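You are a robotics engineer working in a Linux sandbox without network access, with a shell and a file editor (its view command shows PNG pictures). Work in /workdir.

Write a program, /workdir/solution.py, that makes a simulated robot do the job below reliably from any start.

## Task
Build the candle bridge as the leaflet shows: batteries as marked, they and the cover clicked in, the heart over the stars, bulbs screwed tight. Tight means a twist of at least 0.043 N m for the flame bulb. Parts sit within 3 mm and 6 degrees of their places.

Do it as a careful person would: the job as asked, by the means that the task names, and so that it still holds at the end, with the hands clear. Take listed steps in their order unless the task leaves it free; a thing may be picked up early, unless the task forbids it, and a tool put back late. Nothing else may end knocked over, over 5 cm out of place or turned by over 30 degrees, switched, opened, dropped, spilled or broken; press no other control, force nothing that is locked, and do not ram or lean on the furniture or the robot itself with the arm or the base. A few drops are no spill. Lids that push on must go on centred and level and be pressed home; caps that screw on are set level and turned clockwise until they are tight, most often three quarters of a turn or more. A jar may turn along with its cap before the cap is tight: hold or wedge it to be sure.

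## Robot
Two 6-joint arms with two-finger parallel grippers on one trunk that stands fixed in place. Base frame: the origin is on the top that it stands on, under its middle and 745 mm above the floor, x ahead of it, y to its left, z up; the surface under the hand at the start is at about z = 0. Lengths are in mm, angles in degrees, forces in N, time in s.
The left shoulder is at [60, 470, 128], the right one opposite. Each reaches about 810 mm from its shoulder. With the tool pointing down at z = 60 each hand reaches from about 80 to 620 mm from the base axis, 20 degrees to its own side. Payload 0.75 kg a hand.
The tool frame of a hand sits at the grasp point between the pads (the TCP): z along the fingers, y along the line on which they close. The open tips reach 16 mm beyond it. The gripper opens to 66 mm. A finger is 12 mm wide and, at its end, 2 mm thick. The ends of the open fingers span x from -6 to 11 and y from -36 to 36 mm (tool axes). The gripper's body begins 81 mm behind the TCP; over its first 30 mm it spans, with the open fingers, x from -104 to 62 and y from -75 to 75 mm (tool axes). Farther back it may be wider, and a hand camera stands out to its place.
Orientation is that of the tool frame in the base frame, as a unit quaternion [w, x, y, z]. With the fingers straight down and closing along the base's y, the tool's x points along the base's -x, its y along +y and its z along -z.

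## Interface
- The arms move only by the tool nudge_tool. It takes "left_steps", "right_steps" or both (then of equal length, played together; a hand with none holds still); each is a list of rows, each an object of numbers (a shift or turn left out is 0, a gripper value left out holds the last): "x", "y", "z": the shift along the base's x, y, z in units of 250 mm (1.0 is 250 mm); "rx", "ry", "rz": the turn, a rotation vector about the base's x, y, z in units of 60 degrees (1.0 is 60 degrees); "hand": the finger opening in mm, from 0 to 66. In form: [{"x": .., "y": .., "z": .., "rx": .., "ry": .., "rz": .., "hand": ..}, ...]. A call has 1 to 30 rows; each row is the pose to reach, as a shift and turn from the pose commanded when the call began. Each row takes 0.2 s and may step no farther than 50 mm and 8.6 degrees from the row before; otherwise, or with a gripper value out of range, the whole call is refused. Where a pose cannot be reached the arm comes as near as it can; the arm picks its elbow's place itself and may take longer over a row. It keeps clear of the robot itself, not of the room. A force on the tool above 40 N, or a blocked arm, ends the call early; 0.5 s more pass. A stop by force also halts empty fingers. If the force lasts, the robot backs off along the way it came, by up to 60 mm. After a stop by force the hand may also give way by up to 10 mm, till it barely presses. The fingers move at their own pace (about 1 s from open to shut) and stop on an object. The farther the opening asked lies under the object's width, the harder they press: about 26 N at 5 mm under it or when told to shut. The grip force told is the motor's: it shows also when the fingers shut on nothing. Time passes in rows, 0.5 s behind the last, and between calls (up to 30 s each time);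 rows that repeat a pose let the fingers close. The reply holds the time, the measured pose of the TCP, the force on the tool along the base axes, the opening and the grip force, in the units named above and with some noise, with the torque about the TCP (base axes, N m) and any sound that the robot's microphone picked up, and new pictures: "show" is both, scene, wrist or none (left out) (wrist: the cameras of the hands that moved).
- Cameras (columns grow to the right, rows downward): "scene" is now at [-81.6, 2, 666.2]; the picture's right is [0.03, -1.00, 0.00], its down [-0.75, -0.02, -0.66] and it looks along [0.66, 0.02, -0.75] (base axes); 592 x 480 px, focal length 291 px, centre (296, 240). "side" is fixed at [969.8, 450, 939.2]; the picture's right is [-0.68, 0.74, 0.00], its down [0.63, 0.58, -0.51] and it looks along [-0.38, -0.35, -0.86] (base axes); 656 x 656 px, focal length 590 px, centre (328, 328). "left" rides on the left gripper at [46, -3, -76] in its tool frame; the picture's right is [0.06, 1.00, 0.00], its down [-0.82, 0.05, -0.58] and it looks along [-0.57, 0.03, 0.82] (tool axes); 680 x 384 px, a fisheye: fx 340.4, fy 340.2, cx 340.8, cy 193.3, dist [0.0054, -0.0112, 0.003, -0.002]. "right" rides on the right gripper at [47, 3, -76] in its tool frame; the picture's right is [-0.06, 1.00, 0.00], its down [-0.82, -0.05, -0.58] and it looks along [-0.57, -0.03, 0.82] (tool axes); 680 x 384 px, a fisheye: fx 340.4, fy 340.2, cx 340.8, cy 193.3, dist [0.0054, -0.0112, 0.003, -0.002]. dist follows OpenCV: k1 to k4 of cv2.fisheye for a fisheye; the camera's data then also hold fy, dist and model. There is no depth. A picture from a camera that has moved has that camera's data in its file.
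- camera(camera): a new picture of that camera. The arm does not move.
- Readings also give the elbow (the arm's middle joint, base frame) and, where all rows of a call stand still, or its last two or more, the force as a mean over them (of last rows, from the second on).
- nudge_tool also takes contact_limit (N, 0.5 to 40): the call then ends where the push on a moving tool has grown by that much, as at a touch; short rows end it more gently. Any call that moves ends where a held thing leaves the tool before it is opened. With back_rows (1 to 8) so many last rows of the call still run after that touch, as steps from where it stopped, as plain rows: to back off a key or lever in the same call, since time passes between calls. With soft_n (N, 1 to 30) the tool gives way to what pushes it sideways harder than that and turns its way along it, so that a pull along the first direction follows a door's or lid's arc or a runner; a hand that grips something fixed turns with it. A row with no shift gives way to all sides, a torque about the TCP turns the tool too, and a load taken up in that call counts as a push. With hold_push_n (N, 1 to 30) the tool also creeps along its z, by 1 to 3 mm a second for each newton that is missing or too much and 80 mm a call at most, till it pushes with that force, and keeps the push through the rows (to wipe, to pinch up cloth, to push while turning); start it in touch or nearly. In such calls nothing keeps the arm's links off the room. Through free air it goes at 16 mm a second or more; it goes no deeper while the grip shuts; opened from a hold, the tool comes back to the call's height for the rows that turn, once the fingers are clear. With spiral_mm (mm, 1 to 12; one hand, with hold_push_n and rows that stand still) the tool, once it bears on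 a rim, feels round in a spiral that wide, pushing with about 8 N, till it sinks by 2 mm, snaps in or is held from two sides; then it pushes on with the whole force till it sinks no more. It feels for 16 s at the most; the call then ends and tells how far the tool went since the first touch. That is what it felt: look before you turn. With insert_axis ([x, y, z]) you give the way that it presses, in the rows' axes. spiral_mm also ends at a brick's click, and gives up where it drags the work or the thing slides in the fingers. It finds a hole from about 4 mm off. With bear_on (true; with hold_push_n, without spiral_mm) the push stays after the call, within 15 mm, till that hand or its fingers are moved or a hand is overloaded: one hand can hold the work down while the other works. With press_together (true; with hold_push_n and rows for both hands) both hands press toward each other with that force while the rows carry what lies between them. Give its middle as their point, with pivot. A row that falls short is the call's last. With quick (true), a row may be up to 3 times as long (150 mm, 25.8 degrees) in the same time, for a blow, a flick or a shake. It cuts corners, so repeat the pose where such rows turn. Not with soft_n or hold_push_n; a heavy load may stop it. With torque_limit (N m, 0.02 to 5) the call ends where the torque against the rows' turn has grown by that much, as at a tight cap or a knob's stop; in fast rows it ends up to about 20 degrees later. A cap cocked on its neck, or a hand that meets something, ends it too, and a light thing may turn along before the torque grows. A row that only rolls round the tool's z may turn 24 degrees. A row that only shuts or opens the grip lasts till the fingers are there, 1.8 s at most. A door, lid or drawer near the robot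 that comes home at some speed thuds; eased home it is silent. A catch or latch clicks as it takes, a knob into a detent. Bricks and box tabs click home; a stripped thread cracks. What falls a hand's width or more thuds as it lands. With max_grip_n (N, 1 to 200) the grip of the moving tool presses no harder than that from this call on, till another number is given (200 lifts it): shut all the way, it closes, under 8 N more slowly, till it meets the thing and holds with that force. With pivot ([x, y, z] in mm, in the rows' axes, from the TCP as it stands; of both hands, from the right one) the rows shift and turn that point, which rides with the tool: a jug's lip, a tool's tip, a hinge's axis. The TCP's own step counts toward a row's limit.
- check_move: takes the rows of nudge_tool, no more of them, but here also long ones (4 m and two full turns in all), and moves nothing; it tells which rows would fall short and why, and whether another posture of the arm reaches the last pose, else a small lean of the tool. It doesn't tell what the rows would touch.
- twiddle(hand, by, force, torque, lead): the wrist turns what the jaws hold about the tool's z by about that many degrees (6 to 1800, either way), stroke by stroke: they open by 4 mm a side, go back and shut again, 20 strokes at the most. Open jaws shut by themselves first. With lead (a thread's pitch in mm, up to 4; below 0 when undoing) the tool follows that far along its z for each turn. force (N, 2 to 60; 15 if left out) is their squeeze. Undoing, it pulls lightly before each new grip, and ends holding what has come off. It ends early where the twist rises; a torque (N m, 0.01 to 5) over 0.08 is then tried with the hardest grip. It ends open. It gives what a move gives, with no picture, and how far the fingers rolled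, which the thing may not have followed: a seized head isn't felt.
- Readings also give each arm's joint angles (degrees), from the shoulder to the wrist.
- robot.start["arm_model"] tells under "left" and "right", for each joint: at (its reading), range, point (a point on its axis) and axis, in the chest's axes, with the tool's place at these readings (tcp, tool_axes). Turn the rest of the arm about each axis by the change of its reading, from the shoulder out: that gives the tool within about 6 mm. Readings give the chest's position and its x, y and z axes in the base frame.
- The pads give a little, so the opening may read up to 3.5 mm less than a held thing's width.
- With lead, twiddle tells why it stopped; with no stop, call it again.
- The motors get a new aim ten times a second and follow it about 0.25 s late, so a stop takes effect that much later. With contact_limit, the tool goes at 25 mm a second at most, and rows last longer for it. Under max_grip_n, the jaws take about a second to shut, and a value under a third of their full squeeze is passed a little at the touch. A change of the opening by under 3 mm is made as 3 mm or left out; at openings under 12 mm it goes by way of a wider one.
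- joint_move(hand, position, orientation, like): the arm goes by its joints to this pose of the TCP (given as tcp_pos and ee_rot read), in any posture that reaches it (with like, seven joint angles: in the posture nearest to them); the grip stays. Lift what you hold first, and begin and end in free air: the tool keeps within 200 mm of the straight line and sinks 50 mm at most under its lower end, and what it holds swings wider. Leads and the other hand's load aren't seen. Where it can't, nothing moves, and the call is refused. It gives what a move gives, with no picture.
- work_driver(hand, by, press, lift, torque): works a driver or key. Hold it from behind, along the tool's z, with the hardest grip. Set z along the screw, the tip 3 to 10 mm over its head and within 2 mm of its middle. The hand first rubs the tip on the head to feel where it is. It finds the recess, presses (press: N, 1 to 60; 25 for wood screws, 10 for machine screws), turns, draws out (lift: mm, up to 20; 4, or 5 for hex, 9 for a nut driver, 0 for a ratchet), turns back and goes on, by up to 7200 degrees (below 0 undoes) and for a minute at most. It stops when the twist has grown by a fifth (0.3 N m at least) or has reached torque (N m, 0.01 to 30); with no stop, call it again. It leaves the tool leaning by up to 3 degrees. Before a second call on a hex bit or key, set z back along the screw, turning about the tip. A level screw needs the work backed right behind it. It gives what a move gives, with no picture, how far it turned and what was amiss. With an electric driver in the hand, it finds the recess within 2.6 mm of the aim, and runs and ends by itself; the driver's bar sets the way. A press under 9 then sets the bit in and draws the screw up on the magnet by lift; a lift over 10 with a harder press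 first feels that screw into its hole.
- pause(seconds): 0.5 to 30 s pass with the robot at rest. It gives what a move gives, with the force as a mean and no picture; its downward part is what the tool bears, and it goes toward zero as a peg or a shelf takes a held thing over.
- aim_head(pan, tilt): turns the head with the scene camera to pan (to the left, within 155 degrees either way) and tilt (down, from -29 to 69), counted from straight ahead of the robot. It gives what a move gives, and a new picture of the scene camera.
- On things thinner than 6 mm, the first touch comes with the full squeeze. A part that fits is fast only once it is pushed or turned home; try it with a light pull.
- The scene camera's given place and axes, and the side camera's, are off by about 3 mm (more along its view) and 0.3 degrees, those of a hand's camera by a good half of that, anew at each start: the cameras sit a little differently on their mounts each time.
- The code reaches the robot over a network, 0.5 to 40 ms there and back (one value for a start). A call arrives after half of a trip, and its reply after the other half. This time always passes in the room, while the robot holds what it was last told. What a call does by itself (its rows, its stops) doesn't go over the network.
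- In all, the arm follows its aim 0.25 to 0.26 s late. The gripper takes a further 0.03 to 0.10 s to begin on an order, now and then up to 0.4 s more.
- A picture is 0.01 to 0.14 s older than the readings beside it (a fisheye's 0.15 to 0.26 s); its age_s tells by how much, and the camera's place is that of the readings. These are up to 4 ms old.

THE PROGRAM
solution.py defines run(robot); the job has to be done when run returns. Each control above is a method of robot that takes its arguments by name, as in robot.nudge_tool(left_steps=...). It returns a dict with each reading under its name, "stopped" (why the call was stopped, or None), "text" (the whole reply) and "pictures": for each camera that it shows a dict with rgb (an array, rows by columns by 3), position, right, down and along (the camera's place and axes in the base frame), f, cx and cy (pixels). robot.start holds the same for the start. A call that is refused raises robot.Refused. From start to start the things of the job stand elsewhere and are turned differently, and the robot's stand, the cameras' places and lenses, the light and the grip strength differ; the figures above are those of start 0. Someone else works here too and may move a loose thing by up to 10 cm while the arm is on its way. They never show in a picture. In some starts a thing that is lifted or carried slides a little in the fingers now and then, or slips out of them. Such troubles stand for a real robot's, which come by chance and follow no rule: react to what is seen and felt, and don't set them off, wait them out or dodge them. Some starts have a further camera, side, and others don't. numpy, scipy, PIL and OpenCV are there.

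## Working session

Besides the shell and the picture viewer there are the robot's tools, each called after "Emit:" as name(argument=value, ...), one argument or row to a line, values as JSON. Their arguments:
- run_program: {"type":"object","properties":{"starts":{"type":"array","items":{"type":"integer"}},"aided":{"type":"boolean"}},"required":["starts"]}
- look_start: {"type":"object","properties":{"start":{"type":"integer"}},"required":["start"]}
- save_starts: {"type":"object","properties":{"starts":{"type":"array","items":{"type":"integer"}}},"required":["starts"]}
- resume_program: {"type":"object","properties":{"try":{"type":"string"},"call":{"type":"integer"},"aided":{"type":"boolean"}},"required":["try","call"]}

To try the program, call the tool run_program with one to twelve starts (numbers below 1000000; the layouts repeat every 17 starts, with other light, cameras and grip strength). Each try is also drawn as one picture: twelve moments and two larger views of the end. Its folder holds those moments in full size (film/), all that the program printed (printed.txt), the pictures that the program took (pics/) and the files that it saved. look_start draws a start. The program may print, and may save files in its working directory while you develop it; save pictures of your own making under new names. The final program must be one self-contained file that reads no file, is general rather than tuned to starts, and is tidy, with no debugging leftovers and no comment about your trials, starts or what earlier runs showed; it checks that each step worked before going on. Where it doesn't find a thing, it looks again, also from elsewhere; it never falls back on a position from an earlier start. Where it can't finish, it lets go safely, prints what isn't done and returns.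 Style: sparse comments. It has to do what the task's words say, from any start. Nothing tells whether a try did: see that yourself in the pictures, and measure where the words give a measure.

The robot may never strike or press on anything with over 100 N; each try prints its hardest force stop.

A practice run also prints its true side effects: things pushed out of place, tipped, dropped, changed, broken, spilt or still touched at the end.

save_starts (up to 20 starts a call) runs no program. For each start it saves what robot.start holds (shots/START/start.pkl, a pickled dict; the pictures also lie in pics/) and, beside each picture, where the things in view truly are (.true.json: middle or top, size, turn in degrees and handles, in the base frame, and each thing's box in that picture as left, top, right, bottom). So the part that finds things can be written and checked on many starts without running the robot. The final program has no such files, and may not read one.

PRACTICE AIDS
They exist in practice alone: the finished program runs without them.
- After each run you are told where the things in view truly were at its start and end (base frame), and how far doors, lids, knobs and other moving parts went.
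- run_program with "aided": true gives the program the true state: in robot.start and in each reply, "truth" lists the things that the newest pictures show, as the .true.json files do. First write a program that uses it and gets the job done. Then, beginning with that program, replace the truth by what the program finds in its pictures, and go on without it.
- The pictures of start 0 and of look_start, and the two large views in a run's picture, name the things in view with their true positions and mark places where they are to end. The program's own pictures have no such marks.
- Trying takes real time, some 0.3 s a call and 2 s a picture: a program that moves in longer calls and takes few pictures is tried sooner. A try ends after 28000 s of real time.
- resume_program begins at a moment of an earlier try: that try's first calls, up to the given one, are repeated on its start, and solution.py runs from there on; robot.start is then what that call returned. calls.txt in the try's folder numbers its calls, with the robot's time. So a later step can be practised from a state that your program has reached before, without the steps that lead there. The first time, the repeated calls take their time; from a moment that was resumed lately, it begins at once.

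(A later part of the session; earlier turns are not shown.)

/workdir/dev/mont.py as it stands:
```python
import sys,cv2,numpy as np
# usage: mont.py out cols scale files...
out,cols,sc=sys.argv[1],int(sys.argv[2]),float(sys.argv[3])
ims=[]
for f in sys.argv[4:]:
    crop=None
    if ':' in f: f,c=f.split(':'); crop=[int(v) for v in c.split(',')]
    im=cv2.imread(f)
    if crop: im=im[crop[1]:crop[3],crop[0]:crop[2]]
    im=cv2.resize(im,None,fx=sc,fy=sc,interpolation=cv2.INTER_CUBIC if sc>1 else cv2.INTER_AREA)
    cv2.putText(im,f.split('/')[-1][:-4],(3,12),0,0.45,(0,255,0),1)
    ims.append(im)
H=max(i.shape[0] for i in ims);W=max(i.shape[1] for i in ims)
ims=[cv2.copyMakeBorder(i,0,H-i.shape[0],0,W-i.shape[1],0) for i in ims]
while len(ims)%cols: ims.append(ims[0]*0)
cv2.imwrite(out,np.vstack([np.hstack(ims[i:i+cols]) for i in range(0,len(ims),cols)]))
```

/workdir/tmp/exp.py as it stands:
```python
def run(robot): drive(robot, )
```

```bash
cd /workdir/runs/039_start82 && python3 ../../dev/mont.py ../../tmp/a.png 2 0.55 fit199.jpg fit200.jpg fit201.jpg fit202.jpg fit203.jpg fit204.jpg; cd /workdir; grep -h -E "travel<grasp<(take_cover|fit_cover)" -B1 -A1 runs/03[01489]_start*/notes.txt | grep -v "^--" | paste - - - | sed -E 's/ tq [^\t]*//; s/ moved.*//' | cut -c1-210 | head -90
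```

```text
161 choose fit_cover<drive -12	162 travel<grasp<fit_cover miss [-0.  -0.6  0.8] r [ 478.3 -258.1   60.1] F [1.4 0.8 3.6]	163    fit 54 fit<sight<need 117/145 sc 0.52
124 choose fit_cover<drive -9	125 travel<grasp<fit_cover miss [0.3 0.7 0.4] r [ 489.1 -258.6   60. ] F [1.9 0.7 3.8]	126    fit 38 fit<sight<need 132/145 sc 0.46
145 choose fit_cover<drive -12	146 travel<grasp<fit_cover miss [-0.1  1.6  2.1] r [ 484.2 -248.1   61.4] F [0.7 0.6 3.6]	147    fit 38 fit<sight<need 124/146 sc 0.40
143 choose fit_cover<drive -9	144 travel<grasp<fit_cover miss [-0.2  0.3 -0.7] r [ 480.4 -265.7   58.8] F [1.7 0.2 3.4]	145    fit 38 fit<sight<need 120/127 sc 0.41
145 choose fit_cover<drive -12	146 travel<grasp<fit_cover miss [ 0.2  0.4 -0.3] r [ 488.4 -266.1   59. ] F [1.8 0.6 4. ]	147    fit 42 fit<sight<need 120/146 sc 0.43
119 choose fit_cover<drive -12	120 travel<grasp<fit_cover miss [-1.1 -0.7 -2.4] r [ 497.2 -240.6   55.6] F [3.  1.6 3.1]	121    fit 38 fit<sight<need 127/146 sc 0.46
156 choose fit_cover<drive -12	157 travel<grasp<fit_cover miss [-0.5  0.2  0.1] r [ 477.4 -252.1   59.3] F [1.5 0.9 3.3]	158    fit 40 fit<sight<need 122/146 sc 0.47
156 choose fit_cover<drive -9	157 travel<grasp<fit_cover miss [0.7 0.2 0.2] r [ 485.5 -247.8   59.9] F [1.7 1.1 3.6]	158    fit 41 fit<sight<need 121/131 sc 0.47
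177 choose fit_cover<drive -12	178 travel<grasp<fit_cover miss [-0.6  3.8  1.9] r [ 474.3 -247.6   60.9] F [2.8 1.2 4.2]	179    fit 43 fit<sight<need 126/144 sc 0.44
156 choose fit_cover<drive -12	157 travel<grasp<fit_cover miss [-1.4  0.3  1. ] r [ 472.3 -253.    60.3] F [2.5 1.2 4. ]	158    fit 43 fit<sight<need 120/143 sc 0.48
129 choose fit_cover<drive -9	130 travel<grasp<fit_cover miss [-0.1  0.7 -1.2] r [ 497.7 -246.1   58.3] F [2.7 1.  3.9]	131    fit 38 fit<sight<need 125/140 sc 0.51
136 choose fit_cover<drive -12	137 travel<grasp<fit_cover miss [-0.3  0.3  1. ] r [ 493.1 -270.1   60.4] F [0.8 0.3 3.7]	138    fit 38 fit<sight<need 120/144 sc 0.44
160 choose fit_cover<drive -12	161 travel<grasp<fit_cover miss [ 0.1  0.4 -1.2] r [ 480.1 -258.    58.1] F [0.5 0.4 3.3]	162    fit 42 fit<sight<need 123/144 sc 0.44
169 choose fit_cover<drive -9	170 travel<grasp<fit_cover miss [-0.8  0.6  0.2] r [ 489.9 -248.4   59.7] F [2.2 0.8 3.8]	171    fit 45 fit<sight<need 124/144 sc 0.45
147 choose fit_cover<drive -9	148 travel<grasp<fit_cover miss [-1.2  2.4  0.1] r [ 477.9 -250.1   59.8] F [1.  0.1 3.8]	149    fit 38 fit<sight<need 56/145 sc 0.53
162 choose fit_cover<drive -6	163 travel<grasp<fit_cover miss [-1.4 -0.4  1.1] r [ 537.9 -254.8   61.1] F [1.3 0.7 3.8]	164    fit 46 fit<sight<need 113/130 sc 0.56
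141 choose fit_cover<drive -9	142 travel<grasp<fit_cover miss [-2.9  2.4  2.3] r [ 475.1 -253.2   62. ] F [0.9 0.2 3.8]	143    fit 38 fit<sight<need 125/142 sc 0.47
155 choose fit_cover<drive -12	156 travel<grasp<fit_cover miss [-0.4  0.3  0.5] r [ 488.7 -263.4   60. ] F [1.7 0.8 4. ]	157    fit 40 fit<sight<need 121/144 sc 0.46
164 choose fit_cover<drive -12	165 travel<grasp<fit_cover miss [0.2 0.1 0.3] r [ 476.  -250.6   59.6] F [0.8 0.  3.5]	166    fit 43 fit<sight<need 121/145 sc 0.49
127 choose fit_cover<drive -9	128 travel<grasp<fit_cover miss [1.  0.5 1.7] r [ 473.2 -259.3   61.6] F [2.6 1.2 4.1]	129    fit 38 fit<sight<need 123/138 sc 0.51
179 choose fit_cover<drive -12	180 travel<grasp<fit_cover miss [ 0.1  0.4 -0.7] r [ 477.7 -254.9   57.7] F [3.2 1.6 3.8]	181    fit 43 fit<sight<need 132/145 sc 0.41
198 choose fit_cover<drive -12	199 travel<grasp<fit_cover miss [-0.2  0.3 -0.2] r [ 503.  -243.8   59.2] F [2.4 1.2 3.9]	200    fit 53 fit<sight<need 114/145 sc 0.40
125 choose fit_cover<drive -12	126 travel<grasp<fit_cover miss [-0.3 -0.  -0.5] r [ 499.3 -270.1   58.6] F [-1.2 -0.8  3.1]	127    fit 38 fit<sight<need 125/146 sc 0.50
151 choose fit_cover<drive -12	152 travel<grasp<fit_cover miss [ 0.   1.  -1.4] r [ 478.3 -256.4   57.7] F [2.5 1.5 3.4]	153    fit 40 fit<sight<need 118/145 sc 0.48
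147 choose fit_cover<drive -15	148 travel<grasp<fit_cover miss [0.5 1.8 0.6] r [ 483.5 -248.9   59.2] F [2.6 1.3 3.8]	149    fit 42 fit<sight<need 117/146 sc 0.40
150 choose fit_cover<drive -12	151 travel<grasp<fit_cover miss [0.9 1.2 0.4] r [ 482.9 -260.8   59.7] F [1.4 0.8 3.8]	152    fit 41 fit<sight<need 126/147 sc 0.43
134 choose fit_cover<drive -9	135 travel<grasp<fit_cover miss [0.6 0.7 1. ] r [ 489.  -257.7   60.6] F [2.4 1.  3.4]	136    fit 38 fit<sight<need 131/143 sc 0.42
142 choose fit_cover<drive -12	143 travel<grasp<fit_cover miss [-0.4  1.1 -1.8] r [ 479.  -247.9   57.5] F [15.3  8.6 -1.6]	144    fit 38 fit<sight<need 125/145 sc 0.43
168 choose fit_cover<drive 0	169 travel<grasp<fit_cover miss [ 1.8 -0.8  1.6] r [ 486.1 -185.    66.2] F [-12.4  -7.5  -1.2]	170    fit 54 fit<sight<need 130/147 sc 0.49
141 choose fit_cover<drive -12	142 travel<grasp<fit_cover miss [-0.2  1.3  1. ] r [ 476.4 -251.1   60.3] F [0.8 0.8 3.6]	143    fit 38 fit<sight<need 121/145 sc 0.43
141 choose fit_cover<drive -12	142 travel<grasp<fit_cover miss [-0.4  1.3  1.3] r [ 481.6 -262.2   60.4] F [0.7 1.  3.6]	143    fit 38 fit<sight<need 114/146 sc 0.42
148 choose fit_cover<drive -12	149 travel<grasp<fit_cover miss [-0.1  0.3 -0.6] r [ 481.1 -263.2   58.9] F [1.2 0.7 3.7]	150    fit 38 fit<sight<need 126/145 sc 0.41
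157 choose fit_cover<drive -12	158 travel<grasp<fit_cover miss [0.3 2.  0. ] r [ 479.2 -250.1   59.3] F [0.7 0.4 3.3]	159    fit 40 fit<sight<need 126/146 sc 0.45
161 choose fit_cover<drive -9	163 travel<grasp<fit_cover miss [0.5 0.2 0.6] r [ 491.6 -248.6   60.3] F [-13.5  -7.7  -1.1]	164    fit 41 fit<sight<need 90/133 sc 0.43
201 choose fit_cover<drive -6	202 travel<grasp<fit_cover miss [1.1 0.8 1.9] r [ 436.7 -245.6   60.7] F [1.9 1.2 4. ]	203    fit 82 fit<sight<need 108/131 sc 0.50
161 choose fit_cover<drive -12	162 travel<grasp<fit_cover miss [ 0.5  0.2 -0.6] r [ 475.2 -247.4   58.5] F [3.4 1.6 4.1]	163    fit 43 fit<sight<need 125/144 sc 0.50
125 choose fit_cover<drive -12	126 travel<grasp<fit_cover miss [0.4 0.3 1.1] r [ 477.4 -254.8   60.6] F [3.  1.3 3.6]	127    fit 38 fit<sight<need 125/146 sc 0.46
194 choose fit_cover<drive -12	195 travel<grasp<fit_cover miss [0.2 1.4 0.5] r [ 476.5 -250.1   59. ] F [3.  1.4 3.8]	196    fit 98 fit<sight<need 130/146 sc 0.45
233 choose fit_cover<drops -6	236 travel<grasp<fit_cover miss [-1.6 -0.1 -0.3] r [ 499.4 -251.1   58.7] F [2.8 1.4 4.1]	237    fit 143 fit<sight<need 125/131 wk 0.76
357 choose fit_cover<drops -12	360 travel<grasp<fit_cover miss [0.7 0.6 0.3] r [ 501.  -239.8   59.3] F [-3.7 -2.2  1. ]	361    fit 249 fit<sight<need 123/147 wk 0.61
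388 choose fit_cover<drops 0	389 travel<grasp<fit_cover miss [0.2 0.7 1. ] r [ 499.9 -214.3   60.3] F [-8.7 -4.2  0.1]	390    fit 263 fit<sight<need 112/146 wk 0.57
207 choose fit_cover<drops -12	208 travel<grasp<fit_cover miss [0.5 0.6 1. ] r [ 479.  -258.4   60.1] F [2.  1.1 3.9]	209    fit 142 fit<sight<need 119/145 wk 0.61
237 choose fit_cover<drops 6	238 travel<grasp<fit_cover miss [ 2.  -0.8  1. ] r [ 453.1 -126.2   84.9] F [-14.9 -10.3  -2.2]	239    fit 159 fit<sight<need 120/145 wk 0.50
284 choose fit_cover<drops -9	285 travel<grasp<fit_cover miss [ 0.7  0.4 -0.4] r [ 470.9 -259.7   59.3] F [1.3 0.6 3.5]	286    fit 263 fit<sight<need 115/147 wk 0.48
271 choose fit_cover<drops -12	272 travel<grasp<fit_cover miss [0.5 1.6 0. ] r [ 483.4 -246.4   59.3] F [0.7 0.6 3.5]	273    fit 196 fit<sight<need 120/146 wk 0.52
256 choose fit_cover<drops -12	257 travel<grasp<fit_cover miss [-1.6  1.1  0.9] r [ 478.7 -260.5   60.2] F [0.2 0.2 3.3]	258    fit 194 fit<sight<need 122/142 wk 0.44
300 choose fit_cover<drops -6	301 travel<grasp<fit_cover miss [-0.6 -1.   0.2] r [399.6  17.4  56. ] F [-11.7 -14.1  -1.1]	302    fit 211 fit<sight<need 125/130 wk 0.87
181 choose fit_cover<drops -12	182 travel<grasp<fit_cover miss [-0.  -0.1  0.6] r [ 490.3 -257.8   60.1] F [1.1 0.4 3.7]	183    fit 140 fit<sight<need 120/145 wk 0.64
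278 choose fit_cover<drops -9	280 travel<grasp<fit_cover miss [1.6 0.3 0.7] r [ 496.2 -240.4   60.1] F [-0.1 -0.2  2.2]	281    fit 238 fit<sight<need 121/144 wk 0.58
310 choose fit_cover<drops 6	311 travel<grasp<fit_cover miss [1.2 0.  0.8] r [ 464.  -139.7   80.7] F [-14.2  -9.1  -1.5]	312    fit 253 fit<sight<need 118/128 wk 0.62
234 choose take_cover<fit_cover -9	235 travel<grasp<take_cover miss [-0.2  0.1  0. ] r [ 490.6 -242.9   59.5] F [2.1 1.3 3.7]	236    fit 194 fit<sight<need 119/143 wk 0.63
262 choose take_cover<fit_cover 0	265 travel<grasp<take_cover miss [-0.2  0.  -0.7] r [430.6 -82.   47. ] F [11.9 13.9 -1.4]	266    fit 211 fit<sight<need 130/152 wk 0.38
260 choose take_cover<fit_cover -9	261 travel<grasp<take_cover miss [0.5 0.5 0.6] r [ 468.5 -242.4   60. ] F [2.9 1.1 4.2]	262    fit 201 fit<sight<need 111/134 wk 0.54
287 choose take_cover<fit_cover 6	288 travel<grasp<take_cover miss [ 0.2 -0.2  0. ] r [412.5 -28.5  57.2] F [1.6 1.1 3.6]	289    fit 218 fit<sight<need 117/124 wk 0.61
250 choose take_cover<fit_cover -12	251 travel<grasp<take_cover miss [0.3 1.1 0.7] r [ 472.7 -252.4   59.9] F [2.6 0.9 4. ]	252    fit 145 fit<sight<need 119/145 wk 0.52
280 choose take_cover<fit_cover 0	281 travel<grasp<take_cover miss [-3.3  0.6 -0.9] r [392.7  10.7  55.4] F [-6.4 -8.3  0.9]	282    fit 162 fit<sight<need 121/129 wk 0.84
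327 choose take_cover<fit_cover -9	329 travel<grasp<take_cover miss [1.5 0.8 1.4] r [ 492.4 -240.7   61.3] F [-10.1  -5.5  -0.3]	330    fit 251 fit<sight<need 123/131 wk 0.64
355 choose take_cover<fit_cover 6	356 travel<grasp<take_cover miss [-2.2 -0.9 -0.4] r [433.3 -26.9  55. ] F [-2.4 -2.1  2.6]	357    fit 268 fit<sight<need 132/146 wk 0.54
247 choose take_cover<fit_cover -12	248 travel<grasp<take_cover miss [ 3.5  4.4 18.1] r [ 498.1 -258.5   77.2] F [14.1  8.2 13.1]	249    fit 200 fit<sight<need 84/143 wk 0.08
253 choose take_cover<fit_cover -15	254 travel<grasp<take_cover miss [-0.7  0.7  0.6] r [ 474.6 -263.9   59.1] F [1.7 0.7 3.5]	255    fit 202 fit<sight<need 17/142 wk 0.12
359 choose take_cover<fit_cover -12	360 travel<grasp<take_cover miss [ 0.   0.2 -0.2] r [ 469.3 -252.4   59.2] F [2.2 1.  3.8]	361    fit 241 fit<sight<need 128/144 wk 0.65
389 choose take_cover<fit_cover -6	392 travel<grasp<take_cover miss [-1.5  0.3 -4.2] r [451.1 -89.6  59.8] F [5.8 6.7 3. ]	393    fit 258 fit<sight<need 119/131 wk 0.74
282 choose take_cover<fit_cover -9	283 travel<grasp<take_cover miss [ 0.6 -0.7  0.2] r [ 472.6 -262.3   60.1] F [1.1 0.5 3.6]	284    fit 149 fit<sight<need 122/135 wk 0.80
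316 choose take_cover<fit_cover 0	317 travel<grasp<take_cover miss [0.8 0.3 0.8] r [349.4  19.   98.8] F [ -7.4 -12.2  -0.9]	318    fit 166 fit<sight<need 120/146 wk 0.60
504 choose take_cover<fit_cover -12	505 travel<grasp<take_cover miss [-0.5  1.3 -0.6] r [ 488.3 -247.8   58.2] F [17.4 10.6 -1. ]	506    fit 1093 fit<sight<need 119/145 wk 0.70
539 choose take_cover<fit_cover 0	540 travel<grasp<take_cover miss [-1.4 -0.8 -0.7] r [335.3  44.5  96.9] F [-1.4 -1.8  2.7]	541    fit 1110 fit<sight<need 124/133 wk 0.54
```

View /workdir/tmp/a.png

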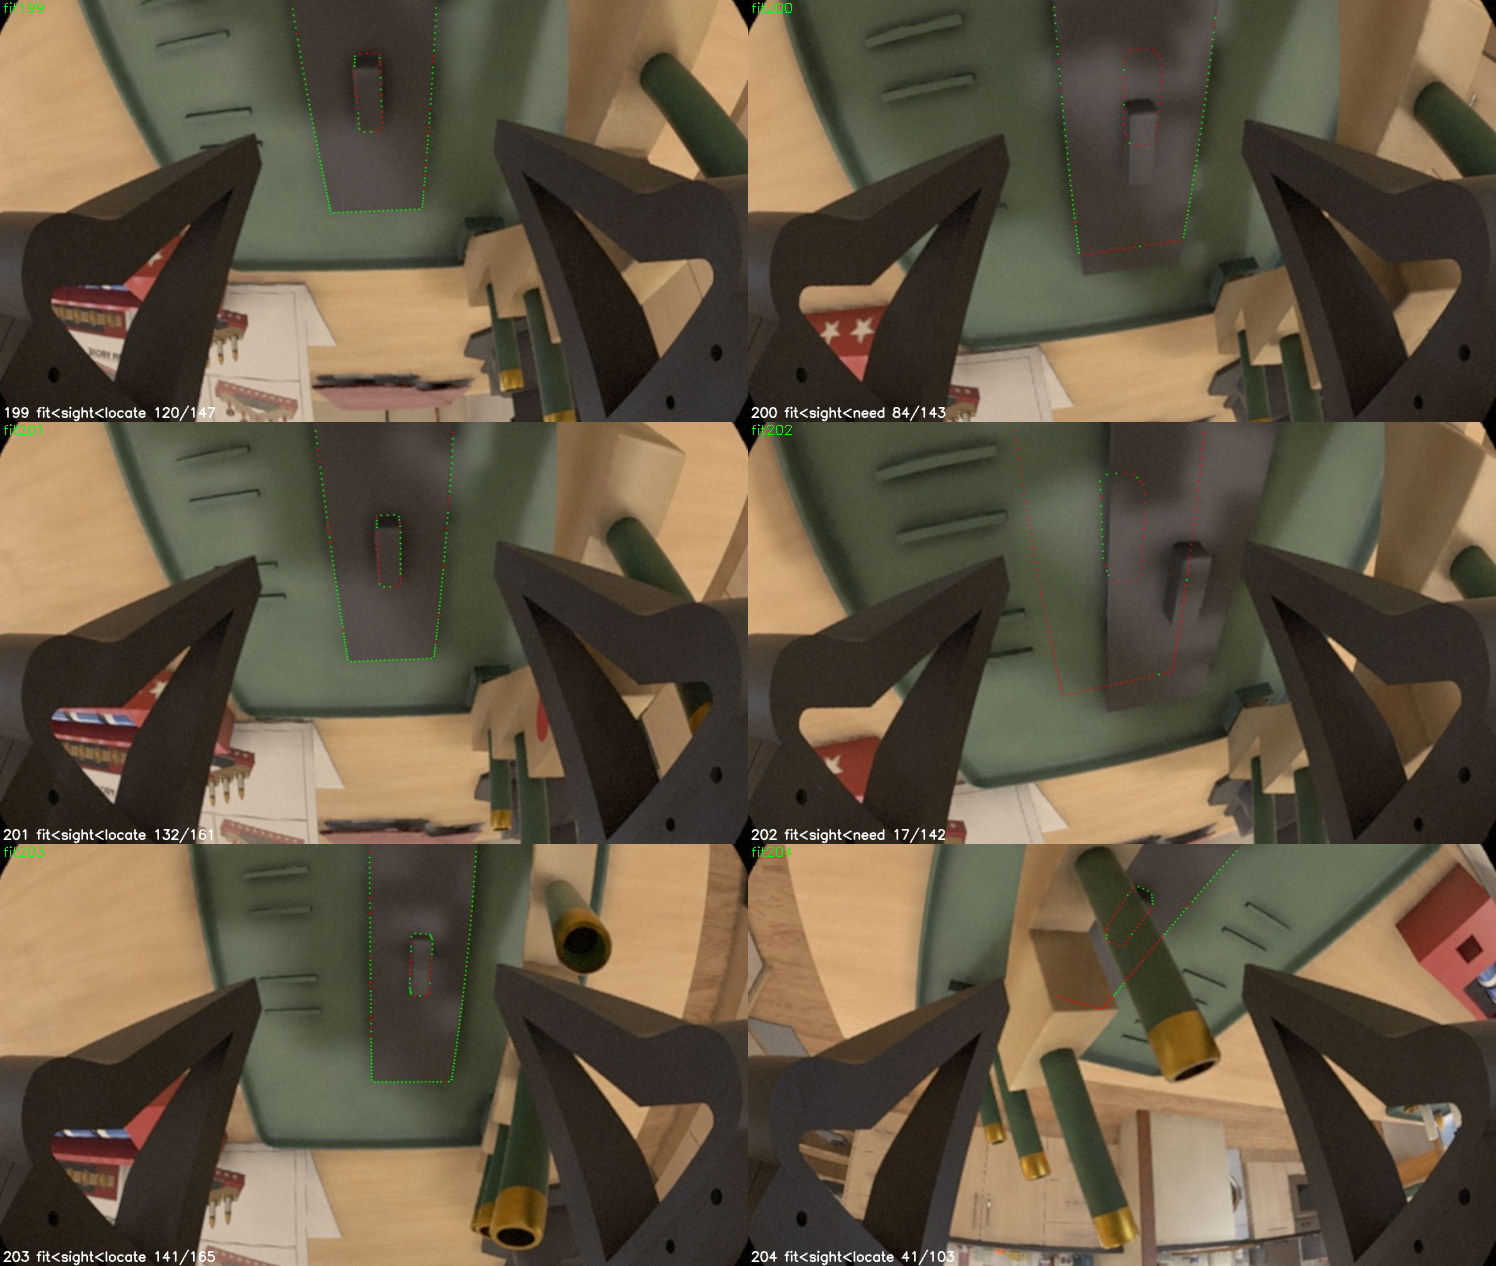

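```bash
cd /workdir; ls; wc -l src/*; cat dev/build.sh; cat dev/go.sh; ls runs | tail -20
```

```text
__pycache__
dev
old
pics
runs
shots
solution.py
src
start0
tmp
   127 src/10_geom.py
   283 src/20_shapes.py
   210 src/30_view.py
    63 src/35_find.py
   313 src/40_arm.py
   160 src/45_bench.py
   291 src/50_job.py
   682 src/60_steps.py
  2129 total
#!/bin/bash
# build.sh            -> final solution;  build.sh exp.py -> library + logger + experiment
cd /workdir
out=solution.py; : > $out
for f in src/*.py; do cat $f >> $out; printf '\n\n' >> $out; done
if [ -n "$1" ]; then cat dev/logger.py dev/devlib.py $1 >> $out; else python3 - <<'P'
s=open('/workdir/solution.py').read().rstrip('\n')+'\n'; open('/workdir/solution.py','w').write(s)
P
fi
python3 -m py_compile $out && echo built
#!/bin/bash
# go.sh "kwargs for drive"  -> builds a dev solution
cd /workdir; echo "def run(robot): drive(robot, $1)" > tmp/exp.py; dev/build.sh tmp/exp.py
038_start67
038_start68
038_start69
038_start70
038_start71
038_start72
038_start73
038_start74
039_start75
039_start76
039_start77
039_start78
039_start79
039_start80
039_start81
039_start82
039_start83
039_start84
039_start85
039_start86
```

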